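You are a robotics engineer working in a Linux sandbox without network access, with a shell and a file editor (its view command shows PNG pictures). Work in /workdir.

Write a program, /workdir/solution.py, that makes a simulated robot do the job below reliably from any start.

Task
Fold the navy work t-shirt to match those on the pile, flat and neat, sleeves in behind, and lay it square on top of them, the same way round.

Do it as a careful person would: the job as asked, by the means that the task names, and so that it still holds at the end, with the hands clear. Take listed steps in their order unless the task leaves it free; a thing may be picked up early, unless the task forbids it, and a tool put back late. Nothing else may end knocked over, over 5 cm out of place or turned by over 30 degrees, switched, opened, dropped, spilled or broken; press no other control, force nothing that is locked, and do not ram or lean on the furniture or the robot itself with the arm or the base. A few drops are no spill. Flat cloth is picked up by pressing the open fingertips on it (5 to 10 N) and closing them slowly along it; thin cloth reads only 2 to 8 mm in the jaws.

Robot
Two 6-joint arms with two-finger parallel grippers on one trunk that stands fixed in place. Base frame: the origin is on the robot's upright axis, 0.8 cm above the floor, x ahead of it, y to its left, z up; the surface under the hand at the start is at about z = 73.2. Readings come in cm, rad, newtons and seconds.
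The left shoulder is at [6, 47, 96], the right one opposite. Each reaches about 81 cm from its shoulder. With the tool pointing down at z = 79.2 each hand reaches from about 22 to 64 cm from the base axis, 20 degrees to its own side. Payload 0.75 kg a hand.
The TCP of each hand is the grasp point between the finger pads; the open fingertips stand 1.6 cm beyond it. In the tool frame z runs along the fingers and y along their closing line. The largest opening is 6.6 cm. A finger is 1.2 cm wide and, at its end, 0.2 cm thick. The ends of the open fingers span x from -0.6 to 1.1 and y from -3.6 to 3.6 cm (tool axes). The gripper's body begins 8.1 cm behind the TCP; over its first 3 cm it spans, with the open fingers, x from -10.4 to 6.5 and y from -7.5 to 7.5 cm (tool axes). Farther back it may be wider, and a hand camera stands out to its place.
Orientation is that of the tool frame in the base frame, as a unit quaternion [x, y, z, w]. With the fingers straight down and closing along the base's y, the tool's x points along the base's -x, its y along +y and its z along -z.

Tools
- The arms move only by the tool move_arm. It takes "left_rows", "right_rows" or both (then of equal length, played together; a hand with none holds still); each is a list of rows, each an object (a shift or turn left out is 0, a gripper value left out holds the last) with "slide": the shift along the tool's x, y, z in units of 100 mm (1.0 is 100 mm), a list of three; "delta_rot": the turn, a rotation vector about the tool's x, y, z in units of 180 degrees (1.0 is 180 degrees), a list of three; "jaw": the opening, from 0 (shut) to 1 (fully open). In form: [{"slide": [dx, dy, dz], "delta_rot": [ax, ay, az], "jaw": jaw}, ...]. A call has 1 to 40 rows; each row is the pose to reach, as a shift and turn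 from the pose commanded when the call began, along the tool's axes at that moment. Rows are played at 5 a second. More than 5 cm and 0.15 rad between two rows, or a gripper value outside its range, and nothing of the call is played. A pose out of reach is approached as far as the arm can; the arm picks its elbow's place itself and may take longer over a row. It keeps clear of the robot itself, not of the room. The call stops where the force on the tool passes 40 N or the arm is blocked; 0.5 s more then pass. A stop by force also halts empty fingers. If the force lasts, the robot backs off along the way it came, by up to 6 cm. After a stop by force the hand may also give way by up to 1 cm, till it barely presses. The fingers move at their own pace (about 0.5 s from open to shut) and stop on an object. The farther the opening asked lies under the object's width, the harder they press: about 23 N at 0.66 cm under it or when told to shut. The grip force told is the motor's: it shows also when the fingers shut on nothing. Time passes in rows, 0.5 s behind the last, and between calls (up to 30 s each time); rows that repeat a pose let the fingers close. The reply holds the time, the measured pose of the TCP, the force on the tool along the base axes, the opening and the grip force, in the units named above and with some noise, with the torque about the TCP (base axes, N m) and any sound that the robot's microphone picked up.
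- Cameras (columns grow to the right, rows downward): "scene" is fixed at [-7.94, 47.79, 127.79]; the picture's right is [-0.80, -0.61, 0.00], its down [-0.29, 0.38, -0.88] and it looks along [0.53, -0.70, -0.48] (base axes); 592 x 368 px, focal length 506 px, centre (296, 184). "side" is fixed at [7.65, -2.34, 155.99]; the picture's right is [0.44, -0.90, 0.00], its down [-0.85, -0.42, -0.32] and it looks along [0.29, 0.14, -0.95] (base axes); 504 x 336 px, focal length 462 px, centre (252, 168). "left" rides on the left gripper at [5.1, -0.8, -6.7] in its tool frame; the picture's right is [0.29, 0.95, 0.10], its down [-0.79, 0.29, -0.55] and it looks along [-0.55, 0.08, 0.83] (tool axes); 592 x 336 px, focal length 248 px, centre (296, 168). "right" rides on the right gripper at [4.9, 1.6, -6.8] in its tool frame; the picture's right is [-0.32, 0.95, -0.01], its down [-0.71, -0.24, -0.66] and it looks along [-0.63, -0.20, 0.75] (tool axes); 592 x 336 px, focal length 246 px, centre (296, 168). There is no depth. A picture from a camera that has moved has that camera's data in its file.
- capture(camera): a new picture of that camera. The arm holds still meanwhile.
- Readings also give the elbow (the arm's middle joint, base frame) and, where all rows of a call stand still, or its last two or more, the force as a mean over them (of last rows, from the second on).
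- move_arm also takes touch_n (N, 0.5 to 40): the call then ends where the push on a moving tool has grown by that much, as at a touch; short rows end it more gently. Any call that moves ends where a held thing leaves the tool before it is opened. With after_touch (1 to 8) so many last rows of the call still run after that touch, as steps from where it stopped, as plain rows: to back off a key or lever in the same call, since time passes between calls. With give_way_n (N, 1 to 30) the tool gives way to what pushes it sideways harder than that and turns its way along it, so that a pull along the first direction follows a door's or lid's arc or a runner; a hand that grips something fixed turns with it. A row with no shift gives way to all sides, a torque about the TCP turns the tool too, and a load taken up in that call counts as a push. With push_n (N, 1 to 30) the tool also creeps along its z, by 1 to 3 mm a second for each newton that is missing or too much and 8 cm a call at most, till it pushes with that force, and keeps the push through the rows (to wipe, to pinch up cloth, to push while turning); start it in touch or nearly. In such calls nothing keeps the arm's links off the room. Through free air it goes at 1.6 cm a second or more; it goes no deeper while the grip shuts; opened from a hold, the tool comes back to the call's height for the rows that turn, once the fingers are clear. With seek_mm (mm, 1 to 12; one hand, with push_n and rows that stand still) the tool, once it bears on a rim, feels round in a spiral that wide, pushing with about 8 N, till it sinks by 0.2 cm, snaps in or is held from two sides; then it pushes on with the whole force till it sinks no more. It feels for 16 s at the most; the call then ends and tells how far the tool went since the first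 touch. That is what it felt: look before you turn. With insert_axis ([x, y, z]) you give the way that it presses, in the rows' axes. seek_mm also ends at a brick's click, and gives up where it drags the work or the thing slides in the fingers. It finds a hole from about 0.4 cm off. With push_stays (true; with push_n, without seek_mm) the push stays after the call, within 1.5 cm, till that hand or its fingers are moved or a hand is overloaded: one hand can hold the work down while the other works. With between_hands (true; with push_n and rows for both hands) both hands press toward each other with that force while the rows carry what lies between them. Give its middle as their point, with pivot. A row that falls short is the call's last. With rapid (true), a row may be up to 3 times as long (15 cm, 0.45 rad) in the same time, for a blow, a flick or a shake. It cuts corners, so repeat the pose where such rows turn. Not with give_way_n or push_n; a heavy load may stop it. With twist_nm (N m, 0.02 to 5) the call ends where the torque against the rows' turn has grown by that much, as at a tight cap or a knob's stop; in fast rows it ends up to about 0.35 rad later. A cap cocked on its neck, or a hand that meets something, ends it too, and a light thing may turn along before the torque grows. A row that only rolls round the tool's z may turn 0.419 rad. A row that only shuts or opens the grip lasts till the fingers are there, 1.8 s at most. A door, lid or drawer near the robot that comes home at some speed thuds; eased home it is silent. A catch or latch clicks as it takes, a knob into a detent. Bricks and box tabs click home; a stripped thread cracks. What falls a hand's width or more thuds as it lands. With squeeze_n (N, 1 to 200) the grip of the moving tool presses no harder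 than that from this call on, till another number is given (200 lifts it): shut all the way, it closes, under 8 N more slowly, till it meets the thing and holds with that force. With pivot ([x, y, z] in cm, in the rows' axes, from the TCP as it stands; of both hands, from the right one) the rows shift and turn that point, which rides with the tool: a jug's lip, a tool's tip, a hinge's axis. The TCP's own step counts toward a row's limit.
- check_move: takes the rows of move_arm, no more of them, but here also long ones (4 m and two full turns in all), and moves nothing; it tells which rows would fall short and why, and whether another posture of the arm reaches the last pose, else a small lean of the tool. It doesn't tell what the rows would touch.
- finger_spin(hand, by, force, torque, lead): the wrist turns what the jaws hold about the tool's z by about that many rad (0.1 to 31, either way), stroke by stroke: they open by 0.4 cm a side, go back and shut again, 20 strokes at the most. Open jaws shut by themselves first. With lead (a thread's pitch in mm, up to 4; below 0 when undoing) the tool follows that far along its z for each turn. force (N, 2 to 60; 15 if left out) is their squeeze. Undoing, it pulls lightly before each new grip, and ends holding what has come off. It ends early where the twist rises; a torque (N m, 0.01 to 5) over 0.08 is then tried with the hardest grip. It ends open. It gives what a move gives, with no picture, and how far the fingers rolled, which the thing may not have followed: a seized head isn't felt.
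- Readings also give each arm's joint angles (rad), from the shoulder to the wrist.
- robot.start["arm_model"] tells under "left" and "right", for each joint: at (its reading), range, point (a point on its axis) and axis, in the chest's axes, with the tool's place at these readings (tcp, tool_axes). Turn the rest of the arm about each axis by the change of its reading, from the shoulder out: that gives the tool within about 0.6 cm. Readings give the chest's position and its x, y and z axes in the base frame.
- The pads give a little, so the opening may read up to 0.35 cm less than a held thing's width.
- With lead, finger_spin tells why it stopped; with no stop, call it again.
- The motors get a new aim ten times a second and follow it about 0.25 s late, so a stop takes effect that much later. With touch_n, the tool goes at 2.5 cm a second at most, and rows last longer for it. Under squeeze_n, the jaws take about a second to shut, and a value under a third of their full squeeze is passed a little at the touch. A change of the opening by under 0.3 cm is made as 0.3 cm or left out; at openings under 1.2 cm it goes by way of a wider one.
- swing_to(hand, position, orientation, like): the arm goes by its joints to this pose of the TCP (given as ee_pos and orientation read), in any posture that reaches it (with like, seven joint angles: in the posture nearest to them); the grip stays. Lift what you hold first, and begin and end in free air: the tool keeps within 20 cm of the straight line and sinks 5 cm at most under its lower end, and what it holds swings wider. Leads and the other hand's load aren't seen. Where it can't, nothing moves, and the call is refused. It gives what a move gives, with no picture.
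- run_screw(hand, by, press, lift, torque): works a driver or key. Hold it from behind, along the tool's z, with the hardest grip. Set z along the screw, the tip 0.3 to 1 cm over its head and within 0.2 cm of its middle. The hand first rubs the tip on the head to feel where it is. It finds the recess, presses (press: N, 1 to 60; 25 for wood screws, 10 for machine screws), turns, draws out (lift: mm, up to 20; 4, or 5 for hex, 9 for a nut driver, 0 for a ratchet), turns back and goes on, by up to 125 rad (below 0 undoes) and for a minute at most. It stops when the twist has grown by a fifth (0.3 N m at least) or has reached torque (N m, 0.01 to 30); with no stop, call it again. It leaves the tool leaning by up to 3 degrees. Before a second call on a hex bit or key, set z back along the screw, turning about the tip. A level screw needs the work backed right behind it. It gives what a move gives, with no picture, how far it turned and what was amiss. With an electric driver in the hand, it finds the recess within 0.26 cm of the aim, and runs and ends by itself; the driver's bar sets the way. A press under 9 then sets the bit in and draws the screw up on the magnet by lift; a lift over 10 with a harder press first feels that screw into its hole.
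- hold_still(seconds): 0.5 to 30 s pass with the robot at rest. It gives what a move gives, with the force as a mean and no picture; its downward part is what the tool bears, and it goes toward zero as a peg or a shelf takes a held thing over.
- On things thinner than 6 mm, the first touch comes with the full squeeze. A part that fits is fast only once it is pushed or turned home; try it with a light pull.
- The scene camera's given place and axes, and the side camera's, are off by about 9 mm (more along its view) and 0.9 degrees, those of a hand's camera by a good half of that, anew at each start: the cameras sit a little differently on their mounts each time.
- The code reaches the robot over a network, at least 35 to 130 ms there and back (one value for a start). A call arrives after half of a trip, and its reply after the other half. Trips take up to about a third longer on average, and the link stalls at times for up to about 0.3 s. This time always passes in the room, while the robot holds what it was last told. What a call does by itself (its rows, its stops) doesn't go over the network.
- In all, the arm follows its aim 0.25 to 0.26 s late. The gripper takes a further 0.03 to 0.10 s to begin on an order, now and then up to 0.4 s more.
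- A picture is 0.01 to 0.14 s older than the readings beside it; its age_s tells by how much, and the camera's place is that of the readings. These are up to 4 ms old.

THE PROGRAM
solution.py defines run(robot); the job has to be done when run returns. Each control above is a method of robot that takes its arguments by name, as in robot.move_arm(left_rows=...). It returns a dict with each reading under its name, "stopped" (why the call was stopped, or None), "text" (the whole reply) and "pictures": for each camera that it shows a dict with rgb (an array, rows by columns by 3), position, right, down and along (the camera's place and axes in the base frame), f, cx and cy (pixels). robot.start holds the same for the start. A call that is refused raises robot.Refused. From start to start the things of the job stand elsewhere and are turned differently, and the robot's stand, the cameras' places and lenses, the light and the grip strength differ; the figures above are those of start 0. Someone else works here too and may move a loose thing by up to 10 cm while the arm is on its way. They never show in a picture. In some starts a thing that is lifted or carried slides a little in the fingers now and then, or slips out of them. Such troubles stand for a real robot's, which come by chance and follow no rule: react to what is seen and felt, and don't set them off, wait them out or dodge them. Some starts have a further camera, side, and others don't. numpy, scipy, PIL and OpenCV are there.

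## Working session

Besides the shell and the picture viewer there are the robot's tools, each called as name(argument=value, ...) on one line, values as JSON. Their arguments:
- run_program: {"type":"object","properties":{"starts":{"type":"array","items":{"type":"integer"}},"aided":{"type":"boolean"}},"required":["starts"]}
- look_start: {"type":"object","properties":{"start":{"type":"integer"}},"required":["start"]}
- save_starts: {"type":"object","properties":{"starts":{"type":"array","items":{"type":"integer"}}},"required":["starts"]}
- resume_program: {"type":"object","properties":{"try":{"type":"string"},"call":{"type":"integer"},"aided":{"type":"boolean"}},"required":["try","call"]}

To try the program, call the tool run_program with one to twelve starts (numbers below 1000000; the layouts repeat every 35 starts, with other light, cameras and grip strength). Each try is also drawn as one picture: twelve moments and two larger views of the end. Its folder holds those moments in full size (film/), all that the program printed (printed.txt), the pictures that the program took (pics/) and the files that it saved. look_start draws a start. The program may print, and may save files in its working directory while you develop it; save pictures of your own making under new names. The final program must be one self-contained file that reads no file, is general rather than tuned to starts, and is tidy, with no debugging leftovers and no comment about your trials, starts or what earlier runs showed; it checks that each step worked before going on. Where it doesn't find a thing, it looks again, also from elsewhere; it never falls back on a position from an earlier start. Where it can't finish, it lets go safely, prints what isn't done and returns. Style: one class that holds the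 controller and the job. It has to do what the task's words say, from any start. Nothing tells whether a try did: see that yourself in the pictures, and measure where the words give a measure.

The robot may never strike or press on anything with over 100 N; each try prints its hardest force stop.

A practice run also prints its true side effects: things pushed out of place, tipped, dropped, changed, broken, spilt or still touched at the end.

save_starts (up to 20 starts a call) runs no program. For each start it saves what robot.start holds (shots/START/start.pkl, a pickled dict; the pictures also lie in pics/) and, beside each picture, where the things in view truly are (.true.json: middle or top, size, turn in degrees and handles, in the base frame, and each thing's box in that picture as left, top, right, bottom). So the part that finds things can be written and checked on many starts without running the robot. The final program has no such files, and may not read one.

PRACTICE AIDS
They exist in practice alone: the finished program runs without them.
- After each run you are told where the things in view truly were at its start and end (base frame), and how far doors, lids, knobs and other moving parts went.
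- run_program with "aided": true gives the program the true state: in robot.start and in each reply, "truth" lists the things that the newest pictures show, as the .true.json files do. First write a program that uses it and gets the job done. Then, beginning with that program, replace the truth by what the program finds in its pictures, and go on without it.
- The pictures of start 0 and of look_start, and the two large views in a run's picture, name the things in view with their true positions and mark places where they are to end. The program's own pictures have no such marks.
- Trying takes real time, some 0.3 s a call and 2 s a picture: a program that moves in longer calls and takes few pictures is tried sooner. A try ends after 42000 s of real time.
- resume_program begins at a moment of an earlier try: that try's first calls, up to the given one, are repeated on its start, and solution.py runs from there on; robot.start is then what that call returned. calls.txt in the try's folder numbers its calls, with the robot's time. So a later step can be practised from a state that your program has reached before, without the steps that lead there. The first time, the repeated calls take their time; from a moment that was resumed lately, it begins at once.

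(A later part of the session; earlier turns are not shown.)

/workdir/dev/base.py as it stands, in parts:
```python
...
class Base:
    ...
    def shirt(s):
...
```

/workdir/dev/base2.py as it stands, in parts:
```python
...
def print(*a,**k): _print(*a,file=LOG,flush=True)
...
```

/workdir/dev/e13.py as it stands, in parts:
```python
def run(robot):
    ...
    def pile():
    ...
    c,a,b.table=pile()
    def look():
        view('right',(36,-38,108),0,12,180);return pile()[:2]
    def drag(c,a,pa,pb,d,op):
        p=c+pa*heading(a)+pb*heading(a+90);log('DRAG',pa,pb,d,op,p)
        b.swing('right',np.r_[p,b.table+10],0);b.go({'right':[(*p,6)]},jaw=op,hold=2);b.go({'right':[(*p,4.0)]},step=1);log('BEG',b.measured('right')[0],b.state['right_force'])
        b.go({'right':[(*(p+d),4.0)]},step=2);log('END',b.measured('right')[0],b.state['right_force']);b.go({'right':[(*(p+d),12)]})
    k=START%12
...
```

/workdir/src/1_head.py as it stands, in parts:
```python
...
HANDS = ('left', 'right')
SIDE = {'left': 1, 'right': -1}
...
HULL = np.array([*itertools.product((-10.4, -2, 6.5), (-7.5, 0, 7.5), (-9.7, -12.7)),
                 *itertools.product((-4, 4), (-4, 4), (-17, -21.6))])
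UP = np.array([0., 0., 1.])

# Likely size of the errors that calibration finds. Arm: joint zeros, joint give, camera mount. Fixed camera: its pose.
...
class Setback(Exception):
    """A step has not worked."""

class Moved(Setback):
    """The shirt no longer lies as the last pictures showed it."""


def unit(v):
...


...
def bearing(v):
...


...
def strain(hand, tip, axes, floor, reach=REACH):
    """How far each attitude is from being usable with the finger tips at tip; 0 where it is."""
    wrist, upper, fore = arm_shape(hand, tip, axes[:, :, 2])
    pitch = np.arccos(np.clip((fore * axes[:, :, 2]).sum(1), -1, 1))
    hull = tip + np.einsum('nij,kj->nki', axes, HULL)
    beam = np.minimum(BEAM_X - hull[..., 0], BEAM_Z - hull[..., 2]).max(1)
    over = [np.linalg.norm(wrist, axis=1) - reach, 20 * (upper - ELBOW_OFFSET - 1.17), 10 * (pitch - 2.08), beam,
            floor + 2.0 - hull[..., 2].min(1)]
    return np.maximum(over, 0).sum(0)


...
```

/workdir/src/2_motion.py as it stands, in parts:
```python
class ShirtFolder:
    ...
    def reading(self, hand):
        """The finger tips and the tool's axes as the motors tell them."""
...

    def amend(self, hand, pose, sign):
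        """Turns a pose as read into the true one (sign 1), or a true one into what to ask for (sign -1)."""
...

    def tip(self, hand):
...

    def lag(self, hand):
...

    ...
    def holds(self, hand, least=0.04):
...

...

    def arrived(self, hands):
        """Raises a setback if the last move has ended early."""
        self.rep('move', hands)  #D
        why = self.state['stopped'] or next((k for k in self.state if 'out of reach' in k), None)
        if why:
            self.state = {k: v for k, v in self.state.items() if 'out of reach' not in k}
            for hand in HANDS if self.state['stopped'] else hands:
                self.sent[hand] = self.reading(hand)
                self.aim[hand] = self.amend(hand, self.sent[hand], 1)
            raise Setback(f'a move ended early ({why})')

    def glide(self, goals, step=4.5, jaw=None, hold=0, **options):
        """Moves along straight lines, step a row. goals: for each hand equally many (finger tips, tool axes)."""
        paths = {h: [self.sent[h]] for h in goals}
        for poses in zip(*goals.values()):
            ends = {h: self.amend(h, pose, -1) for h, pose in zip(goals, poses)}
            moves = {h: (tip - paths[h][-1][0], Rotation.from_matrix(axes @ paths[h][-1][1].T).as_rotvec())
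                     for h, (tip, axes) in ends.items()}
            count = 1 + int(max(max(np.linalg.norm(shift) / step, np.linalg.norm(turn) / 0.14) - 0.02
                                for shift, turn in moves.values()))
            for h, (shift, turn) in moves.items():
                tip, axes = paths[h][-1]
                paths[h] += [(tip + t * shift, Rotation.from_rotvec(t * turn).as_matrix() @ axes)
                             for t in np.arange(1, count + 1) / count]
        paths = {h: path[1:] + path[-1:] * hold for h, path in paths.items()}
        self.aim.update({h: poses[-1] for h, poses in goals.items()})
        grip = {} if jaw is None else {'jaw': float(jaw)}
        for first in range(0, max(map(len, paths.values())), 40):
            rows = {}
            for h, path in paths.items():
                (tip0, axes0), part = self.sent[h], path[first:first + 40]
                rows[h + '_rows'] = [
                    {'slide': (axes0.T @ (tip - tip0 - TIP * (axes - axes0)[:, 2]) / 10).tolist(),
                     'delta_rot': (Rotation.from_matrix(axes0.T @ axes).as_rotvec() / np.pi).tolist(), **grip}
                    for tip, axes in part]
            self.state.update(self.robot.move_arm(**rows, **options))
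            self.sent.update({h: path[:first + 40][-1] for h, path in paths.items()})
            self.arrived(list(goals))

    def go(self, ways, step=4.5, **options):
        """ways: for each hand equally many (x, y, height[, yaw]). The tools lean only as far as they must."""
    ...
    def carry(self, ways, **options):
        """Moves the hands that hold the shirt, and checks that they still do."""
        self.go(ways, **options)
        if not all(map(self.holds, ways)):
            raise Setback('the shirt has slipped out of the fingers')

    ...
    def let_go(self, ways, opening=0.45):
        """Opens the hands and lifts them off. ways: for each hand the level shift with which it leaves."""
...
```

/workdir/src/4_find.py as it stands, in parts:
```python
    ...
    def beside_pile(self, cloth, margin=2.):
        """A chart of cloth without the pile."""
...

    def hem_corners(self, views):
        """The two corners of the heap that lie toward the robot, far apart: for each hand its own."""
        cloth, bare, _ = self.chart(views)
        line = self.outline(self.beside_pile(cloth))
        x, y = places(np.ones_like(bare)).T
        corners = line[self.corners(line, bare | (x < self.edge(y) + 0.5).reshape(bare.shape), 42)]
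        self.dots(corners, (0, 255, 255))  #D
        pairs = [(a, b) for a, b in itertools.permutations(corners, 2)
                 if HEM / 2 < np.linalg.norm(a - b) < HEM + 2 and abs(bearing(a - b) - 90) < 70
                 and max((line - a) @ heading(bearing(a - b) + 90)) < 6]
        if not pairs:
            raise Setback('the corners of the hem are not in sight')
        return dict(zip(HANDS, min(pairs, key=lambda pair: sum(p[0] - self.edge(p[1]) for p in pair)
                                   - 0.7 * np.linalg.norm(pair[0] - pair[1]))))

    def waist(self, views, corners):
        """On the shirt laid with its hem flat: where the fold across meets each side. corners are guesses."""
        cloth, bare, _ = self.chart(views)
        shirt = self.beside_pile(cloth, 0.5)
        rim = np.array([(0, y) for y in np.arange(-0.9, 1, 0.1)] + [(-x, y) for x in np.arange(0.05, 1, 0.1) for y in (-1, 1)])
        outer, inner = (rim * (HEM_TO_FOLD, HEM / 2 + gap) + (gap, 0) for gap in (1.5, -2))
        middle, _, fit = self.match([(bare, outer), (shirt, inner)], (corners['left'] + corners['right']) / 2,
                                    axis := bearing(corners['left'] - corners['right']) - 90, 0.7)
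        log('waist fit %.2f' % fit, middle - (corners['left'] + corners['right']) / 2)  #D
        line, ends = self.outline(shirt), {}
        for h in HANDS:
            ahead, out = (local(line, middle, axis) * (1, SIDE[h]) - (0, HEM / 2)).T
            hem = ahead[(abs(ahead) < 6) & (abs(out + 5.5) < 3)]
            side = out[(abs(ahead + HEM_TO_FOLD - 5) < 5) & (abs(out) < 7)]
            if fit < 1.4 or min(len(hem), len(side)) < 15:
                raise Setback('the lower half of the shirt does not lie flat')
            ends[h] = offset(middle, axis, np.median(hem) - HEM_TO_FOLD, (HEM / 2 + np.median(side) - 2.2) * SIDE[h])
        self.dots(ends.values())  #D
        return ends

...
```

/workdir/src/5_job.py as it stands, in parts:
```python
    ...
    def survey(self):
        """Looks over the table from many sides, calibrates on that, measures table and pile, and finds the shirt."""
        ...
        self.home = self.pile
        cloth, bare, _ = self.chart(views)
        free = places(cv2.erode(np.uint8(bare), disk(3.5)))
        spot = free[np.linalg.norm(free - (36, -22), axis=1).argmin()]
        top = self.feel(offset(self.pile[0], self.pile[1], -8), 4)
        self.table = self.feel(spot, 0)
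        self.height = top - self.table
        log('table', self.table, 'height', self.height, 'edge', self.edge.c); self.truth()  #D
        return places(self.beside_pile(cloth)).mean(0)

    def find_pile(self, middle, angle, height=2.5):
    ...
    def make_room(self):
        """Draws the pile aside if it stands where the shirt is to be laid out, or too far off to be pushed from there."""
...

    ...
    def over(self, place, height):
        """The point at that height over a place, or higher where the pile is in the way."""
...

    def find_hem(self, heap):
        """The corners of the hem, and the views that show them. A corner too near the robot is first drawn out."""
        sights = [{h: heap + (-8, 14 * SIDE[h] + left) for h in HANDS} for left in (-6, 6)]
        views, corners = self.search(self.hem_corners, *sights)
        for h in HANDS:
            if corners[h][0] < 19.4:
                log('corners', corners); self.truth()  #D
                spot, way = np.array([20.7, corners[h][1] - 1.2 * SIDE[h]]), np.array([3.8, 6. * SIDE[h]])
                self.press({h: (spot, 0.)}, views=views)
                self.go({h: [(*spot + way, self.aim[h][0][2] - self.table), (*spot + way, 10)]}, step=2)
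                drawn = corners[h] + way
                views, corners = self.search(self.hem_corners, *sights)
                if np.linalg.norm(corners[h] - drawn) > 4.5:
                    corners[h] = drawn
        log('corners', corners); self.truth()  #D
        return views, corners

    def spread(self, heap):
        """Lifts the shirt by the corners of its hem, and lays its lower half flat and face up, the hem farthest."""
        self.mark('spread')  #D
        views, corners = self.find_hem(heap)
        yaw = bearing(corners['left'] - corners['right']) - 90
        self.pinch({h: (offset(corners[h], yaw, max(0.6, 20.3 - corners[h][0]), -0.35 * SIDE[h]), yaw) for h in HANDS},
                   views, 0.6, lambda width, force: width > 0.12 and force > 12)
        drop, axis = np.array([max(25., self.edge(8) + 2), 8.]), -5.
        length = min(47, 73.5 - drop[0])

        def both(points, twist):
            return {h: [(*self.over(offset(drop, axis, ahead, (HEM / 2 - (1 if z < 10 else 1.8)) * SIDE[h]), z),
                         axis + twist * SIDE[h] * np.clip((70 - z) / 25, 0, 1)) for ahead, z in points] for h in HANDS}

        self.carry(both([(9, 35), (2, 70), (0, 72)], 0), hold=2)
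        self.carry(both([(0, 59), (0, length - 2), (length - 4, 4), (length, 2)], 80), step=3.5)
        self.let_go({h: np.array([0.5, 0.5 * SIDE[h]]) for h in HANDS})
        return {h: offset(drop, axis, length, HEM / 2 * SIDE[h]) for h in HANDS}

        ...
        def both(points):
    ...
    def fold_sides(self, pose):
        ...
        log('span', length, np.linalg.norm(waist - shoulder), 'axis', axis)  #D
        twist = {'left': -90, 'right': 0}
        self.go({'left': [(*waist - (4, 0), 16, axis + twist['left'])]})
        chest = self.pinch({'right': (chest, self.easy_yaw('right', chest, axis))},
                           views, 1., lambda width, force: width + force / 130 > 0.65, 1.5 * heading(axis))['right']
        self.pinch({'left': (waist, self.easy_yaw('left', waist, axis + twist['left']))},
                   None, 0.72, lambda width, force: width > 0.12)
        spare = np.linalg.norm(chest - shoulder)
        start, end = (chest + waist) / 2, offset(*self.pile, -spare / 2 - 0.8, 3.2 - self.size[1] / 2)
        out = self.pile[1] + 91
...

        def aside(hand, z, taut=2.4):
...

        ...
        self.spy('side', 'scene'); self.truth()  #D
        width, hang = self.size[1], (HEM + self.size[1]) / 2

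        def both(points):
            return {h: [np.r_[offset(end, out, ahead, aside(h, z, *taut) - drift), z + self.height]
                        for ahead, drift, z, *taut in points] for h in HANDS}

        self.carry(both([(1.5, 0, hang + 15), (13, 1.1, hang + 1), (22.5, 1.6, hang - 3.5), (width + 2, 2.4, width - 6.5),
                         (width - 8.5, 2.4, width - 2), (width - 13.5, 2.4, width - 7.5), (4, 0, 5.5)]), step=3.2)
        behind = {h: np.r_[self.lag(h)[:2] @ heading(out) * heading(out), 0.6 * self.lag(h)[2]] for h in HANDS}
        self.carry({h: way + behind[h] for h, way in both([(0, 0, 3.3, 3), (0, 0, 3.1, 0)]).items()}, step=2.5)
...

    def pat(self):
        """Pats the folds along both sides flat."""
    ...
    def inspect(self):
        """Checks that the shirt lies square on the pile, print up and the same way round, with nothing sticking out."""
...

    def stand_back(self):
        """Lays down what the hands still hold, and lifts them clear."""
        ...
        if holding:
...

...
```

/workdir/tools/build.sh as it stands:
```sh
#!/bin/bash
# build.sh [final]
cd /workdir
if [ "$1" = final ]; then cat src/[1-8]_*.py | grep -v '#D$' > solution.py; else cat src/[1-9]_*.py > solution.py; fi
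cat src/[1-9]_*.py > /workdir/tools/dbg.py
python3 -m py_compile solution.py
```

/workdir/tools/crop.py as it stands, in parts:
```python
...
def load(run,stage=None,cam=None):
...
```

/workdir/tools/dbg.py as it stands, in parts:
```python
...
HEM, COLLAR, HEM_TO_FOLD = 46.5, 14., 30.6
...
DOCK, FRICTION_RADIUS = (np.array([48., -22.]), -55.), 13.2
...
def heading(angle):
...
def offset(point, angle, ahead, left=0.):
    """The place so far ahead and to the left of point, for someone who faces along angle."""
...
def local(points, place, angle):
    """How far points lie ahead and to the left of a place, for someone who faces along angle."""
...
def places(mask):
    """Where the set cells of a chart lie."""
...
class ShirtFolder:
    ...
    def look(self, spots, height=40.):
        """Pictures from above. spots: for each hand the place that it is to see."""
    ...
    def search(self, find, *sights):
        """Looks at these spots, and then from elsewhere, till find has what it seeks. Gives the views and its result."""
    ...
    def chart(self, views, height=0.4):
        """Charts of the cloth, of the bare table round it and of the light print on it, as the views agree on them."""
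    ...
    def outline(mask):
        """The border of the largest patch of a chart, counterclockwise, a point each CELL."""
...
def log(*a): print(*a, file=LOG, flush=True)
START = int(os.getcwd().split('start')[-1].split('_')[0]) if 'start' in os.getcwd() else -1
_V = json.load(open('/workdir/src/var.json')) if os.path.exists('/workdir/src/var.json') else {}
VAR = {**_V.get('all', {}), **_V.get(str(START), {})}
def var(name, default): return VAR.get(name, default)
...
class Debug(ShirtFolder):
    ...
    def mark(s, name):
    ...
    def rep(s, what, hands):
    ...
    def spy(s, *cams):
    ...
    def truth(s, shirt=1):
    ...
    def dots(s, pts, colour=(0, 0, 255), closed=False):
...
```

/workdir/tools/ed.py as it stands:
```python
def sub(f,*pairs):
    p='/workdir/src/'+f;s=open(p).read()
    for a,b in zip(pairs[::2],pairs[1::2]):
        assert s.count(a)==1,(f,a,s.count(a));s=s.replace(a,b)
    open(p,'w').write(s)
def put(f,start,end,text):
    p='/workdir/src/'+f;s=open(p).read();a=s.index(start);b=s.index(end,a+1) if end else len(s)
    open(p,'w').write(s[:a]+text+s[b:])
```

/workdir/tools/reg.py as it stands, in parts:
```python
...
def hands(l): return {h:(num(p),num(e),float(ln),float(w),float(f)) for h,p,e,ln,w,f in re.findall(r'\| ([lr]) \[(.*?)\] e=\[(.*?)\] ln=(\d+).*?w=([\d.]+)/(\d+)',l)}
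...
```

```bash
cd /workdir && python3 - <<'EOF'
import sys; sys.path.insert(0,'tools')
from ed import *
sub('1_head.py', """                 *itertools.product((-4, 4), (-4, 4), (-17, -21.6))])
""", """                 *itertools.product((-4, 4), (-4, 4), (-17, -21.6))])
FINGERS = np.array([(0, side * (3.6 + 0.4 * back), -back) for side in (-1, 1) for back in (2.5, 5, 7.5)])
""", "hull = tip + np.einsum('nij,kj->nki', axes, HULL)", "hull = tip + np.einsum('nij,kj->nki', axes, np.r_[HULL, FINGERS])",
"floor + 2.0 - hull[..., 2].min(1)]", "floor + 2.0 - hull[:, :len(HULL), 2].min(1)]",
'''class Moved(Setback):''', '''class Slipped(Setback):
    """A hand has lost the shirt."""


class Moved(Setback):''')
put('2_motion.py', "    def arrived(", "    def glide(", '''    def arrived(self, hands):
        """Raises a setback if the last move was stopped, or has fallen well short."""
        self.rep('move', hands)  #D
        why = self.state['stopped'] or next((k for k in self.state if 'out of reach' in k), None)
        if not why:
            return
        near = max(np.linalg.norm(self.lag(hand)) for hand in hands) < 3
        self.state = {k: v for k, v in self.state.items() if 'out of reach' not in k}
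        for hand in HANDS if self.state['stopped'] else hands:
            self.sent[hand] = self.reading(hand)
            self.aim[hand] = self.amend(hand, self.sent[hand], 1)
        if self.state['stopped'] or not near:
            raise (Slipped if 'left the tool' in why else Setback)(f'a move ended early ({why})')

''')
sub('2_motion.py', "raise Setback('the shirt has slipped", "raise Slipped('the shirt has slipped")
sub('5_job.py', "    def stand_back(self):", '''    def lay_down(self, hand):
        """Draws what hangs from one hand well onto the table, lays it out toward the robot, and tells where it lies."""
        far, y = np.array([58., 2.]), 12 + 30 * SIDE[hand]
        near = np.array([max(27, self.edge(y) + 5), y])
        yaw, length = bearing(far - near), np.linalg.norm(far - near)
        self.go({hand: [(50, 2 + 6 * SIDE[hand], 68, yaw), (*far, length), (*far, length - 2), (*near, 2)]}, step=3.5)
        self.let_go({hand: unit(near - far)})
        return (far + near) / 2

    def stand_back(self):''')
EOF
tools/build.sh; cat >> solution.py <<'EOF'

def run(robot):
    import glob
    job = Debug(robot)
    me = pickle.load(open(sorted(glob.glob('/workdir/runs/046_start281/v/06[89]*.pkl'))[0], 'rb'))['me']
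    for k in ('errors', 'table', 'edge', 'size', 'print', 'height', 'home', 'pile'): setattr(job, k, me[k])
    job.aim = {h: job.amend(h, job.sent[h], 1) for h in HANDS}; job.yaw = {'left': 25., 'right': -35.}
    job.mark('lay')
    job.go({'right': [(32, -30, 40, 0)]}, jaw=1); job.spy('scene'); job.truth()
    heap = job.lay_down('left')
    job.find_hem(heap)
EOF
```

```text
(no output)
```

resume_program(try="046_start281", call=67, aided=true)

```text
start 281: the program ran to its end; ended at 92 s after 10 calls; force stops 0; side effects: work pile was pushed out of place; picture: runs/051_start281/film.png
truly, at the start (base frame, cm): navy work t-shirt middle [46.6, 5.2, 75.9], its own corners (two of the hem, then the upper outer ends) [[31.0, -6.8, 74.4], [34.6, 22.6, 74.6], [57.9, 26.7, 74.6], [45.4, -13.8, 76.6]], the middle of its top edge [60.3, 6.3, 75.0], 32% lying open
truly, at the end (base frame, cm): navy work t-shirt middle [45.6, 17.6, 75.9], its own corners (two of the hem, then the upper outer ends) [[54.8, 1.9, 75.2], [35.3, 42.8, 75.3], [55.2, 14.4, 74.5], [26.9, 12.4, 64.0]], the middle of its top edge [38.9, 12.1, 74.4], 25% lying open
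```

```bash
cd /workdir && cut -c1-250 runs/051_start281/log.txt; python3 tools/cm.py view/a.png 051 lay:0 10 85 -35 55 1.6 1 281
```

```text
=== lay t=73.3 real=0 #0
[ 16 t=75.8 #1] | r [ 32.1 -29.6 40. ] e=[ 0.1 0.4 -0. ] ln=0 F=[3 2 2] w=6.56/0
truth centre=[30.1,32.4,88.2] corners=[[38.7,25.9,88.3],[37.8,45.4,74.3],[21.3,39.2,58.1],[30.1,18.3,83.0]] top_z=135.3 own_corners=[[38.6,25.8,87.0],[30.0,31.2,135.1],[31.6,37.4,78.1],[23.8,30.3,54.1]] lies_open=0.1 neck=[29.1,29.5,74.6] pile [47.5,
[ 85 t=84.5 #2] | l [40.8 32.7 10.6] e=[ 5.1 -9.3 8.6] ln=0 F=[ 4 -2 -1] w=0.16/33
[ 99 t=85.9 #3] | l [36. 41.8 2.3] e=[ 0.3 -0.2 0.3] ln=0 F=[0 0 2] w=0.16/33
[ 113 t=87.8 #4] | l [34.8 42.7 9.2] e=[-0.4 -0.2 -0.8] ln=0 F=[-1 -1 -2] w=2.97/0
[ 114 t=90.2 #5] | l [35.3 32.3 31.8] e=[-0.2 0.5 -0.2] ln=15 F=[-3 3 -3] w=6.56/0 | r [31.9 -8.7 32.2] e=[0.3 0.1 0.2] ln=10 F=[-4 -6 -4] w=6.56/0
[ 116 t=91.9 #8] | l [35.4 42.3 31.5] e=[ 0.3 -0.3 -0.5] ln=15 F=[ 4 -1 2] w=6.56/0 | r [28.3 -6.2 32. ] e=[ 0.5 0.3 -0. ] ln=10 F=[-1 -1 0] w=6.56/0
corners {'left': array([36.49, 41.48]), 'right': array([27.76,  7.19])}
truth centre=[45.6,17.6,75.9] corners=[[60.1,21.5,76.1],[35.3,42.8,75.3],[26.9,7.8,74.1],[59.5,3.8,75.5]] top_z=81.6 own_corners=[[54.8,1.9,75.2],[35.3,42.8,75.3],[55.2,14.4,74.5],[26.9,12.4,64.0]] lies_open=0.25 neck=[38.9,12.1,74.4] pile [47.5, -42
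```

View /workdir/view/a.png

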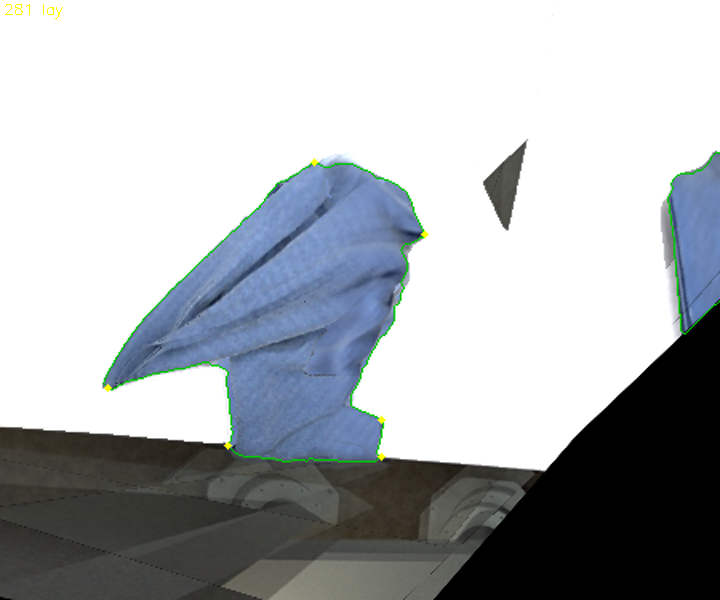

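```bash
cd /workdir && python3 - <<'EOF'
import sys; sys.path.insert(0,'tools')
from ed import *
put('4_find.py', "    def hem_corners(", "    def waist(", '''    def hem_corners(self, views, guess, strung_out):
        """The corners of the hem, for each hand its own. Those of a heap lie toward the robot, far apart.

        Those of a shirt that has been strung out by one of them lie near the guess.
        """
        cloth, bare, _ = self.chart(views)
        line = self.outline(self.beside_pile(cloth))
        x, y = places(np.ones_like(bare)).T
        corners = line[self.corners(line, bare | (x < self.edge(y) + 0.5).reshape(bare.shape), 42)]
        self.dots(corners, (0, 255, 255)); self.dots(guess.values(), (255, 0, 255))  #D

        def fits(left, right):
            if strung_out:
                return (np.linalg.norm(left - right) > HEM - 9
                        and max(np.linalg.norm(left - guess['left']), np.linalg.norm(right - guess['right'])) < 14)
            along = bearing(left - right)
            return abs(along - 90) < 70 and max(local(line, left, along)[:, 1]) < 6

        pairs = [(a, b) for a, b in itertools.permutations(corners, 2)
                 if HEM / 2 < np.linalg.norm(a - b) < HEM + 2 and fits(a, b)]
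        if not pairs:
            raise Setback('the corners of the hem are not in sight')
        return dict(zip(HANDS, min(pairs, key=lambda pair: sum(p[0] - self.edge(p[1]) for p in pair)
                                   - 0.7 * np.linalg.norm(pair[0] - pair[1]))))

''')
sub('5_job.py', "        return places(self.beside_pile(cloth)).mean(0)\n", """        heap = places(self.beside_pile(cloth)).mean(0)
        return {h: heap + (-8, 14 * SIDE[h]) for h in HANDS}, False
""",
"def find_hem(self, heap):", "def find_hem(self, guess, strung_out):",
"""        sights = [{h: heap + (-8, 14 * SIDE[h] + left) for h in HANDS} for left in (-6, 6)]
        views, corners = self.search(self.hem_corners, *sights)
""", """        def look():
            sights = [{h: guess[h] + (0, left) for h in HANDS} for left in (-6, 6)]
            return self.search(lambda seen: self.hem_corners(seen, guess, strung_out), *sights)

        views, corners = look()
""", "                views, corners = self.search(self.hem_corners, *sights)\n", "                views, corners = look()\n",
"def spread(self, heap):", "def spread(self, lie):", "self.find_hem(heap)", "self.find_hem(*lie)",
"        self.carry(both([(0, 59),", """        if var('drop', ''): self.glide({VAR['drop']: [self.aim[VAR.pop('drop')]] * 2}, jaw=0.5); raise Slipped('test')  #D
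        self.carry(both([(0, 59),""",
"-spare / 2 - 0.8, 3.2 - self.size[1] / 2)", "-spare / 2 - 1.1, 3.7 - self.size[1] / 2)",
"""        self.carry(both([(1.5, 0, hang + 15), (13, 1.1, hang + 1), (22.5, 1.6, hang - 3.5), (width + 2, 2.4, width - 6.5),
                         (width - 8.5, 2.4, width - 2), (width - 13.5, 2.4, width - 7.5), (4, 0, 5.5)]), step=3.2)
""", """        self.carry(both([(-0.7, 0, hang + 15), (10.8, 0.45, hang + 1), (20.3, 0.67, hang - 3.5), (width + 0.7, 1, width - 6.5),
                         (width - 9.5, 1, width - 2), (width - 14, 1, width - 7.5), (4, 0, 5.5)]), step=3.2)
""", "aside(h, z, *taut) - drift), z + self.height]", "aside(h, z, *taut) - share * drift), z + self.height]",
"for ahead, drift, z, *taut in points]", "for ahead, share, z, *taut in points]",
"""        width, hang = self.size[1], (HEM + self.size[1]) / 2
""", """        width, hang = self.size[1], (HEM + self.size[1]) / 2
        drift = 2.4 - 0.4 * local(self.pile[0], *DOCK)[1]
""")
put('5_job.py', "    def lay_down(", "def run(robot)", '''    def stand_back(self, hands=HANDS):
        """Opens hands and lifts them clear."""
        self.go({h: [(*self.aim[h][0][:2], max(self.aim[h][0][2] - self.table, 15)), (32, 40 * SIDE[h], 30, 0)]
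                 for h in hands}, jaw=1)

    def lay_down(self):
        """Frees the hands. If the shirt hangs from one, strings it out on the table, and tells how it should lie."""
        self.mark('lay')  #D
        hand = next((h for h in HANDS if self.holds(h) and self.tip(h)[2] > self.table + 15), None)
        self.stand_back([h for h in HANDS if h != hand])
        if hand is None:
            return None
        side = SIDE[hand]
        far, y = np.array([56 + 3 * side, 4 - 6 * side]), 12 + 33 * side
        near = np.array([max(27., self.edge(y) + 5), y])
        yaw, length = bearing(far - near), min(np.linalg.norm(far - near), 50)
        self.go({hand: [(50, 2 + 6 * side, 67, yaw), (*far, length), self.over(near, 2)]}, step=3.5)
        self.let_go({hand: -heading(yaw)})
        return {h: offset(near, yaw - 5 * side, (HEM - 1.5) * (h != hand)) for h in HANDS}, True

    def fold(self):
        """The steps in their order. Each hands on what it knows of the shirt, and starts anew if the shirt is moved."""
        known = self.survey()
        self.make_room()
        for step in (self.spread, self.fold_in_half, self.fold_sides):
            for last in (False, False, False, True):
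                try:
                    known = step(known)
                    break
                except Moved:
                    if last:
                        raise
                except Slipped:
                    if last or step != self.spread:
                        raise
                    known = self.lay_down() or known
        self.pat()
        self.inspect()

    def run(self):
        for part, failure in ((self.fold, 'The shirt is not neatly folded on the pile'),
                              (self.lay_down, 'The shirt could not be laid down gently'),
                              (self.return_pile, 'The pile is not back in its place'),
                              (self.stand_back, 'The hands are not clear')):
            try:
                part()
            except (Setback, self.robot.Refused) as trouble:
                print(f'{failure}: {trouble}.')
                log('TROUBLE', trouble); self.spy('side', 'left', 'right')  #D
        self.spy('side', 'scene'); self.truth()  #D


''')
import json
json.dump({**{str(s):{'drop':'right'} for s in (306,308,309,310,311)},'312':{'drop':'left'}},open('src/var.json','w'))
EOF
tools/build.sh; cat tools/mk.sh; tools/mk.sh 3 9 2>&1 | tail -12 | cut -c1-200
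```

```text
#!/bin/bash
cd /workdir; for s in "$@"; do echo $s; done | xargs -P2 -I{} sh -c 'python3 tools/mock.py {} > /tmp/m{}.txt 2>&1'; for s in "$@"; do echo -n "# $s "; awk '{k=$1 $2 $3; if(!(k in seen)) print; seen[k]=1}' /tmp/m$s.txt | cut -c1-${W:-330} | tail -6; done
# 3 draw 48 -38 5 47 -42;cost 84;stroke 47 -42 5 44 -32 -16 46 -56 95 38 -44 73;cost 49;stroke 44 -32 -16 46 -22 -54 35 -44 73 32 -25 35;stroke 46 -22 -54 51 -28 -24 29 -12 -54 31 -28 -24;stroke 51 -2
done t= 197.5
# 9 draw 52 -33 8 47 -43;cost 86;stroke 47 -43 8 44 -32 -15 46 -57 98 38 -45 74;cost 51;stroke 44 -32 -15 46 -22 -54 35 -44 74 32 -25 35;stroke 46 -22 -54 53 -29 -13 30 -12 -54 34 -32 -13 ;stroke 53 -
done t= 192.6
```

run_program(starts=[306,307,308,309,310,311,312,313,314,315,317,318], aided=true)

```text
start 306: the program ran to its end; ended at 250 s after 165 calls; force stops 0; side effects: none; picture: runs/052_start306/film.png
truly, at the start (base frame, cm): navy work t-shirt middle [38.3, 3.0, 75.2], its own corners (two of the hem, then the upper outer ends) [[27.3, -13.3, 73.6], [21.4, 15.8, 73.9], [42.1, 27.0, 73.9], [43.2, -15.4, 75.9]], the middle of its top edge [50.9, 8.4, 74.3], 32% lying open; folded work t-shirt middle [41.8, -41.3, 76.4], turned -89.0 degrees; folded work t-shirt middle [42.4, -42.1, 74.3], turned -92.0 degrees
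truly, at the end (base frame, cm): navy work t-shirt middle [42.1, -11.6, 74.8], its own corners (two of the hem, then the upper outer ends) [[33.6, -26.1, 73.6], [22.0, 7.5, 73.6], [30.7, 10.8, 73.5], [42.5, -21.2, 77.2]], the middle of its top edge [33.2, -25.9, 75.8], 38% lying open; folded work t-shirt middle [43.0, -43.5, 76.4], turned -86.0 degrees; folded work t-shirt middle [41.6, -43.7, 74.3], turned -90.0 degrees; punch comb middle [44.8, 62.8, 77.0], turned -90.0 degrees; punch comb middle [44.8, 67.6, 77.1], turned -90.0 degrees; punch comb middle [44.8, 72.4, 77.1], turned -90.0 degrees
The shirt is not neatly folded on the pile: the pile does not slide to where both hands reach it.

start 307: the program ran to its end; ended at 243 s after 160 calls; force stops 0; side effects: none; picture: runs/052_start307/film.png
truly, at the start (base frame, cm): navy work t-shirt middle [48.2, 3.9, 75.4], its own corners (two of the hem, then the upper outer ends) [[34.8, -10.5, 73.9], [33.6, 19.2, 74.1], [55.8, 26.9, 74.1], [50.1, -15.1, 76.1]], the middle of its top edge [61.5, 7.2, 74.5], 32% lying open
truly, at the end (base frame, cm): navy work t-shirt middle [56.8, -43.1, 78.7], its own corners (two of the hem, then the upper outer ends) [[70.4, -41.2, 77.9], [68.7, -49.8, 77.8], [63.0, -43.1, 78.3], [62.7, -50.6, 77.8]], the middle of its top edge [75.4, -45.7, 77.8], 29% lying open; folded work t-shirt middle [57.8, -42.8, 76.6], turned -99.0 degrees; folded work t-shirt middle [57.9, -44.5, 74.6], turned -101.0 degrees

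start 308: the program ran to its end; ended at 181 s after 135 calls; force stops 0; side effects: none; picture: runs/052_start308/film.png
truly, at the start (base frame, cm): navy work t-shirt middle [36.9, -2.1, 76.6], its own corners (two of the hem, then the upper outer ends) [[23.7, -16.6, 75.0], [21.9, 13.0, 75.3], [44.1, 21.1, 75.3], [39.1, -21.0, 77.3]], the middle of its top edge [50.1, 1.5, 75.7], 31% lying open; folded work t-shirt middle [43.0, -41.8, 77.8], turned -70.0 degrees; folded work t-shirt middle [43.4, -42.9, 75.8], turned -73.0 degrees
truly, at the end (base frame, cm): navy work t-shirt middle [55.4, -4.9, 76.3], its own corners (two of the hem, then the upper outer ends) [[34.5, 13.7, 75.0], [76.3, 24.8, 77.7], [43.3, -10.0, 75.1], [36.6, -5.2, 75.1]], the middle of its top edge [51.3, -21.7, 75.8], 42% lying open; folded work t-shirt middle [42.0, -40.1, 77.8], turned -70.0 degrees; folded work t-shirt middle [42.4, -41.5, 75.8], turned -72.0 degrees
The shirt is not neatly folded on the pile: a pinch has caught no cloth.

start 309: the program ran to its end; ended at 286 s after 184 calls; force stops 0; side effects: none; picture: runs/052_start309/film.png
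truly, at the start (base frame, cm): navy work t-shirt middle [42.0, 5.8, 75.8], its own corners (two of the hem, then the upper outer ends) [[30.6, -10.2, 74.3], [25.5, 19.1, 74.5], [46.6, 29.7, 74.5], [46.4, -12.7, 76.5]], the middle of its top edge [54.8, 10.8, 74.9], 32% lying open; folded work t-shirt middle [46.9, -39.2, 77.0], turned -83.0 degrees; folded work t-shirt middle [47.3, -39.6, 75.0], turned -85.0 degrees
truly, at the end (base frame, cm): navy work t-shirt middle [45.6, -41.4, 79.2], its own corners (two of the hem, then the upper outer ends) [[56.3, -41.2, 79.0], [59.6, -47.3, 78.9], [53.7, -38.6, 80.0], [51.5, -45.4, 78.5]], the middle of its top edge [63.4, -39.0, 78.2], 28% lying open; folded work t-shirt middle [48.0, -41.0, 77.0], turned -87.0 degrees; folded work t-shirt middle [48.5, -40.7, 75.0], turned -90.0 degrees

start 310: the program ran to its end; ended at 314 s after 204 calls; force stops 0; side effects: none; picture: runs/052_start310/film.png
truly, at the start (base frame, cm): navy work t-shirt middle [46.3, 2.4, 74.9], its own corners (two of the hem, then the upper outer ends) [[33.7, -12.7, 73.3], [30.8, 16.9, 73.6], [52.6, 25.9, 73.6], [49.2, -16.4, 75.6]], the middle of its top edge [59.4, 6.5, 74.0], 32% lying open; folded work t-shirt middle [46.8, -39.7, 76.1], turned -102.0 degrees; folded work t-shirt middle [47.0, -40.8, 74.0], turned -105.0 degrees
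truly, at the end (base frame, cm): navy work t-shirt middle [46.1, -39.7, 78.2], its own corners (two of the hem, then the upper outer ends) [[67.4, -33.6, 74.0], [59.1, -43.6, 77.2], [51.8, -37.1, 78.4], [47.9, -46.6, 77.2]], the middle of its top edge [61.9, -43.2, 77.7], 28% lying open; folded work t-shirt middle [46.6, -38.5, 76.1], turned -104.0 degrees; folded work t-shirt middle [47.5, -39.6, 74.0], turned -106.0 degrees

start 311: the program ran to its end; ended at 105 s after 97 calls; force stops 0; side effects: none; picture: runs/052_start311/film.png
truly, at the start (base frame, cm): navy work t-shirt middle [40.6, 7.6, 76.3], its own corners (two of the hem, then the upper outer ends) [[30.4, -9.2, 74.7], [23.1, 19.5, 75.0], [43.2, 31.8, 75.0], [46.4, -10.5, 77.0]], the middle of its top edge [52.9, 13.6, 75.4], 32% lying open; folded work t-shirt middle [48.7, -38.0, 77.5], turned -92.0 degrees; folded work t-shirt middle [49.2, -39.1, 75.4], turned -95.0 degrees
truly, at the end (base frame, cm): navy work t-shirt middle [43.2, 20.9, 76.4], its own corners (two of the hem, then the upper outer ends) [[50.4, 9.1, 74.7], [26.9, 44.3, 74.7], [45.1, 21.5, 75.5], [37.4, 37.8, 74.6]], the middle of its top edge [26.5, 24.1, 76.0], 25% lying open; folded work t-shirt middle [48.6, -38.0, 77.5], turned -92.0 degrees; folded work t-shirt middle [49.2, -39.1, 75.4], turned -95.0 degrees; punch comb middle [51.8, 65.9, 78.1], turned -90.0 degrees; punch comb middle [51.8, 70.7, 78.2], turned -90.0 degrees
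The shirt is not neatly folded on the pile: the shirt keeps being moved.

start 312: the program ran to its end; ended at 292 s after 194 calls; force stops 0; side effects: none; picture: runs/052_start312/film.png
truly, at the start (base frame, cm): navy work t-shirt middle [40.2, -5.1, 75.5], its own corners (two of the hem, then the upper outer ends) [[26.6, -19.3, 73.9], [25.7, 10.3, 74.2], [48.1, 17.8, 74.2], [41.9, -24.1, 76.2]], the middle of its top edge [53.5, -2.0, 74.6], 32% lying open; folded work t-shirt middle [56.4, -49.3, 76.7], turned -75.0 degrees; folded work t-shirt middle [56.9, -49.5, 74.6], turned -77.0 degrees
truly, at the end (base frame, cm): navy work t-shirt middle [53.4, -51.1, 79.1], its own corners (two of the hem, then the upper outer ends) [[62.6, -51.6, 78.7], [58.8, -49.3, 79.6], [61.7, -50.2, 79.3], [63.5, -55.9, 77.8]], the middle of its top edge [71.7, -48.0, 76.4], 29% lying open; folded work t-shirt middle [52.6, -51.4, 76.7], turned -76.0 degrees; punch comb middle [49.0, 60.4, 77.3], turned -88.0 degrees; folded work t-shirt middle [53.1, -51.6, 74.6], turned -78.0 degrees; punch comb middle [48.9, 65.2, 77.4], turned -88.0 degrees; punch comb middle [48.7, 70.0, 77.4], turned -88.0 degrees
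The shirt is not neatly folded on the pile: it does not lie square on the pile.

start 313: the program ran to its end; ended at 251 s after 168 calls; force stops 0; side effects: none; picture: runs/052_start313/film.png
truly, at the start (base frame, cm): navy work t-shirt middle [38.8, 17.9, 75.2], its own corners (two of the hem, then the upper outer ends) [[24.2, 4.7, 73.6], [25.4, 34.3, 73.9], [48.3, 40.2, 73.9], [39.0, -1.2, 75.9]], the middle of its top edge [52.3, 20.0, 74.3], 32% lying open; folded work t-shirt middle [48.7, -32.6, 76.4], turned -79.0 degrees; folded work t-shirt middle [49.2, -32.4, 74.4], turned -82.0 degrees
truly, at the end (base frame, cm): navy work t-shirt middle [47.1, -32.3, 78.4], its own corners (two of the hem, then the upper outer ends) [[56.2, -25.7, 77.5], [61.7, -30.5, 77.6], [55.9, -26.2, 78.9], [52.4, -36.4, 77.5]], the middle of its top edge [64.3, -26.6, 77.5], 29% lying open; folded work t-shirt middle [49.9, -30.8, 76.4], turned -77.0 degrees; folded work t-shirt middle [50.3, -31.1, 74.4], turned -80.0 degrees

start 314: the program ran to its end; ended at 254 s after 166 calls; force stops 0; side effects: none; picture: runs/052_start314/film.png
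truly, at the start (base frame, cm): navy work t-shirt middle [43.3, 19.7, 75.9], its own corners (two of the hem, then the upper outer ends) [[28.3, 7.0, 74.3], [30.5, 36.6, 74.6], [53.5, 41.7, 74.6], [43.0, 0.7, 76.6]], the middle of its top edge [56.9, 21.5, 75.0], 31% lying open; folded work t-shirt middle [54.8, -33.8, 77.1], turned -89.0 degrees; folded work t-shirt middle [55.4, -34.7, 75.1], turned -92.0 degrees
truly, at the end (base frame, cm): navy work t-shirt middle [50.8, -33.1, 79.2], its own corners (two of the hem, then the upper outer ends) [[62.6, -30.3, 78.2], [63.3, -36.9, 78.3], [59.3, -29.8, 79.2], [57.1, -37.7, 78.2]], the middle of its top edge [69.5, -32.9, 78.3], 30% lying open; folded work t-shirt middle [51.2, -32.2, 77.1], turned -88.0 degrees; folded work t-shirt middle [52.5, -33.1, 75.1], turned -91.0 degrees

start 315: the program ran to its end; ended at 250 s after 160 calls; force stops 0; side effects: none; picture: runs/052_start315/film.png
truly, at the start (base frame, cm): navy work t-shirt middle [36.8, 7.3, 75.5], its own corners (two of the hem, then the upper outer ends) [[23.5, -7.2, 73.9], [22.0, 22.5, 74.2], [44.1, 30.5, 74.2], [38.9, -11.6, 76.2]], the middle of its top edge [50.0, 10.8, 74.6], 32% lying open; folded work t-shirt middle [47.8, -39.8, 76.7], turned -90.0 degrees; folded work t-shirt middle [48.4, -41.1, 74.7], turned -92.0 degrees
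truly, at the end (base frame, cm): navy work t-shirt middle [46.6, -42.1, 78.9], its own corners (two of the hem, then the upper outer ends) [[59.2, -40.2, 77.8], [60.2, -45.6, 77.8], [53.7, -39.9, 79.3], [54.1, -48.8, 78.0]], the middle of its top edge [64.0, -41.2, 77.8], 27% lying open; folded work t-shirt middle [47.0, -41.5, 76.7], turned -91.0 degrees; folded work t-shirt middle [48.4, -42.4, 74.7], turned -94.0 degrees

start 317: the program ran to its end; ended at 270 s after 171 calls; force stops 0; side effects: none; picture: runs/052_start317/film.png
truly, at the start (base frame, cm): navy work t-shirt middle [32.5, 6.1, 76.3], its own corners (two of the hem, then the upper outer ends) [[17.5, -6.7, 74.7], [19.6, 22.9, 75.0], [42.6, 28.2, 75.0], [32.2, -12.9, 77.0]], the middle of its top edge [46.0, 7.9, 75.4], 32% lying open
truly, at the end (base frame, cm): navy work t-shirt middle [43.0, -45.3, 79.6], its own corners (two of the hem, then the upper outer ends) [[55.2, -39.9, 78.6], [57.4, -46.9, 78.6], [51.7, -42.6, 79.3], [50.0, -50.4, 78.6]], the middle of its top edge [60.8, -43.6, 78.6], 28% lying open; folded work t-shirt middle [44.3, -44.4, 77.5], turned -87.0 degrees; folded work t-shirt middle [44.9, -45.2, 75.4], turned -89.0 degrees; punch comb middle [39.8, 65.4, 78.1], turned -87.0 degrees; punch comb middle [39.5, 70.2, 78.2], turned -87.0 degrees; punch comb middle [39.3, 75.0, 78.2], turned -87.0 degrees

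start 318: the program ran to its end; ended at 270 s after 180 calls; force stops 0; side effects: none; picture: runs/052_start318/film.png
truly, at the start (base frame, cm): navy work t-shirt middle [35.2, 6.3, 75.4], its own corners (two of the hem, then the upper outer ends) [[22.8, -8.9, 73.9], [19.6, 20.6, 74.1], [41.3, 29.9, 74.1], [38.4, -12.5, 76.1]], the middle of its top edge [48.3, 10.5, 74.5], 32% lying open
truly, at the end (base frame, cm): navy work t-shirt middle [46.2, -36.8, 78.8], its own corners (two of the hem, then the upper outer ends) [[56.5, -33.7, 78.1], [60.1, -40.1, 78.2], [55.7, -33.6, 79.0], [53.7, -42.6, 77.9]], the middle of its top edge [64.6, -34.2, 77.8], 29% lying open; folded work t-shirt middle [46.4, -35.8, 76.6], turned -85.0 degrees; folded work t-shirt middle [47.9, -36.3, 74.6], turned -86.0 degrees
```

```bash
cd /workdir && cp -r src old/src_052; W=100 tools/sum.sh 052 | cut -c1-330; python3 tools/tru.py 052;  python3 tools/cm.py view/b.png 052 spread:2,half:0 10 85 -35 55 0.75 4 306 308 309 310 311 312; for s in 306 308 309 310 311 312; do echo $s $(awk '/=== lay/,0' runs/052_start$s/log.txt | grep -A1 -m1 '^corners' | sed 's/.*own_corners=//; s/lies.*//' | tr -d "'{}:()" | sed 's/array//g'); done
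```

```text
#306 VAR drop right;edge 17.61;spr 0 0.18/30 0.18/29;spr 0 0.22/29 0.26/29;hal 0 0.3/30 0.41/29;TROUBLE the pile does not slide to where both hands reach it;
#307 edge 26.09;spr 0 0.19/26 0.19/25;hal 0 0.34/25 0.32/26;len 28.93 axis 14.48;sid 0 0.69/18;sid 0 0.36/26;bey 1.1;
#308 VAR drop right;edge 17.58;spr 0 0.22/33 0.19/17;spr 0 0.32/32 0.22/15;hal 0 0.0/11 0.0/0;hal 1 0.0/13 0.0/15;hal 2 0.0/0 0.0/23;TROUBLE a pinch has caught no cloth;
#309 VAR drop right;edge 18.3 ;spr 0 0.17/33 0.17/32;spr 0 0.31/32 0.17/33;hal 0 0.34/33 0.27/33;len 27.58 axis 22.78;sid 0 0.65/15;sid 0 0.48/33;bey 1.6;
#310 VAR drop right;edge 23.76;spr 0 0.21/17 0.16/28;SEARCH the corners of the hem are not in sight;SEARCH the corners of the hem are not in sight;spr 0 0.21/27 0.06/14;spr 1 0.08/27;spr 2 0.08/27;hal 0 0.39/27 0.32/28;len 27.05 axis 24.51;sid 0 0.69/17;sid 0 0.34/28;bey 1.0;
#311 VAR drop right;edge 18.73;spr 0 0.27/16 0.23/19;moved 129 depth 2.2;moved 17 depth 1.8;moved 128 depth 2.2;TROUBLE the shirt keeps being moved;
#312 VAR drop left;edge 18.66;spr 0 0.2/17 0.17/20;spr 0 0.2/20 0.0/11;spr 1 0.0/0;spr 2 0.17/20;hal 0 0.34/20 0.31/19;len 27.48 axis 25.87;sid 0 0.61/16;sid 0 0.41/19;bey 2.8;TROUBLE it does not lie square on the pile;
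#313 edge 18.13;spr 0 0.22/26 0.22/17;hal 0 0.33/27 0.33/26;len 28.31 axis 20.08;sid 0 0.59/16;sid 0 0.41/26;bey 2.7;
#314 edge 23.22;spr 0 0.23/25 0.19/26;hal 0 0.32/25 0.32/25;len 29.57 axis 18.02;sid 0 0.61/23;sid 0 0.34/25;bey 2.3;
#315 edge 18.47;spr 0 0.25/32 0.17/33;hal 0 0.32/32 0.34/33;len 27.80 axis 19.64;sid 0 0.67/18;sid 0 0.38/33;bey 1.1;
#317 edge 18.2;spr 0 0.23/32 0.21/32;hal 0 0.32/32 0.32/32;len 27.92 axis 21.56;sid 0 0.51/33;sid 0 0.4/33;bey 0.8;
#318 edge 16.48;spr 0 0.28/19 0.23/22;hal 0 0.32/22 0.39/21;len 29.81 axis 18.81;sid 0 0.6/21;sid 0 0.44/20;bey 1.7;
      left(col mid fold)  right(col mid fold) bottom(l r) tips(l r) print x y a | believed pile - tr
 307  13.5  13.4  13.3 -14.6 -14.4   nan -17.4 -17.5  18.7  18.4   0.4   0.9  -3.7  -0.4  -0.5   0.9
 309  12.9  13.3  13.3 -14.8 -14.8 -14.6 -20.3 -18.2  15.3  15.6  -0.8   0.6  -4.8  -1.0  -0.8  -0.5
 310  12.3  12.6  12.4 -15.2 -15.3 -14.8 -16.9 -17.6  17.6  16.5  -1.5   0.1  -0.3  -0.9  -1.0  -0.1
 312  14.3  14.0   nan -14.5 -14.4   nan -16.4   nan  20.3  18.8   3.2   3.1  -2.9  -0.3   0.3   2.2
 313  14.9  14.0  13.4 -14.3 -14.2   nan -21.2 -17.9  16.0  17.4  -0.9   0.0   8.1  -0.6  -0.2   1.2
 314  14.2  13.9  13.4 -15.2 -14.2 -14.6 -18.0 -17.2  19.1  18.0   1.5  -0.1  -0.1  -0.5  -0.3   0.2
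 315  14.0  13.7  12.7 -14.0 -13.9   nan -17.1 -16.9  18.5  18.5   1.3   1.5   3.3  -0.0   0.2   2.6
 317  13.8  13.5  12.6 -14.8 -14.5 -14.1 -17.6 -16.8  17.6  18.2   0.9   1.1  -0.3   0.4  -0.4  -0.5
 318  13.3  13.1  12.6 -15.2 -14.8 -14.6 -18.3 -17.7  19.4  18.5   1.9   0.9  -3.8  -0.3  -0.9  -1.5
mean  13.8  13.5  13.0 -14.8 -14.4 -14.6 -17.6 -17.6  18.5  18.2   0.9   0.9  -0.3  -0.4  -0.4   0.2
 std   0.7   0.4   0.4   0.4   0.4   0.2   1.5   0.5   1.5   1.0   1.4   0.9   3.9   0.4   0.4   1.3
 307  17.1  13.3 -17.3  12.8 -17.2 -13.8  14.4 -15.4  17.8  -0.1  -0.9  -0.5   4.4  12.2   3.6  11.9  -5.2
 309  14.9  11.9 -19.5  12.6 -17.3 -13.6  13.9 -14.5  15.5   1.2  -2.4  -0.3   4.3   8.3  -0.6  11.3  -6.9
 310  19.5  11.6 -13.6  12.4 -16.5 -14.2  15.4 -15.0  16.0  -0.9  -0.2  -1.3   4.5  19.0   9.8  13.4  -1.9
 312  19.1  13.2 -16.1   9.7 -17.0 -13.3  16.4 -14.5  19.4  -1.3   0.8   0.1   5.8   9.7  -2.6   6.5   0.5
 313  11.2  15.1 -21.6  10.7 -16.8 -15.1  15.9 -13.3  15.0   0.9  -3.1  -0.8   4.4   7.3   3.6  11.6  -2.4
 314  17.0  13.2 -16.9  12.0 -16.2 -13.6  13.9 -16.4  18.3  -1.3  -0.4  -0.9   5.0  11.5   1.5  11.9  -5.1
 315  16.5  13.8 -17.5  11.0 -16.7 -12.4  16.0 -13.6  17.0   0.6  -0.4  -0.6   4.7  12.2   1.5  13.3  -3.9
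 317  14.6  13.2 -18.9  10.6 -17.0 -12.9  15.3 -14.0  16.5  -0.1  -1.3  -0.8   4.5  11.1   3.9  13.0  -3.2
 318  17.3  13.2 -18.3  10.6 -15.3 -14.1  16.8 -14.6  18.3   0.0  -0.3  -1.0   4.4  10.2   1.2  13.3  -5.5
      topL        botL        botR        topR        neck        centre      top   hemR        hemL
 med  17.0  13.2 -17.5  11.0 -16.8 -13.6  15.4 -14.5  17.0  -0.1  -0.4  -0.8   4.5  11.1   1.5  11.9  -3.9
 std   2.4   1.0   2.1   1.0   0.6   0.7   1.0   0.9   1.4   0.9   1.1   0.4   0.4   3.2   3.3   2.0   2.1
306 corners left [27.85, 44.14], right [43.75, 3.9 ] [[49.5,8.9,73.6],[26.6,44.3,74.8],[56.2,16.0,73.5],[44.4,34.1,73.8]]
308 corners left [26.97, 44.31], right [40.15, 8.39] [[50.3,12.9,75.0],[27.9,44.5,75.1],[44.3,24.9,77.4],[45.9,31.6,75.0]]
309 corners left [28.65, 44.74], right [43.72, 2.73] [[44.3,3.5,74.3],[29.5,44.7,74.7],[48.6,15.4,74.6],[21.7,13.4,74.2]]
310 corners left [33.19, 43.77], right [45.74, 2.95] [[49.1,3.5,73.3],[34.0,44.2,74.6],[50.5,16.7,74.4],[25.3,21.6,74.1]]
311 corners left [25.87, 43.59], right [41.53, 8.44] [[50.4,9.1,74.7],[26.9,44.3,74.7],[45.1,21.5,75.5],[37.4,37.8,74.6]]
312 corners left [47.01, 15.17], right [ 28.12, -19.44] [[27.2,-19.4,73.9],[45.4,9.0,73.9],[34.1,-2.6,73.8],[55.3,-4.9,75.1]]
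```

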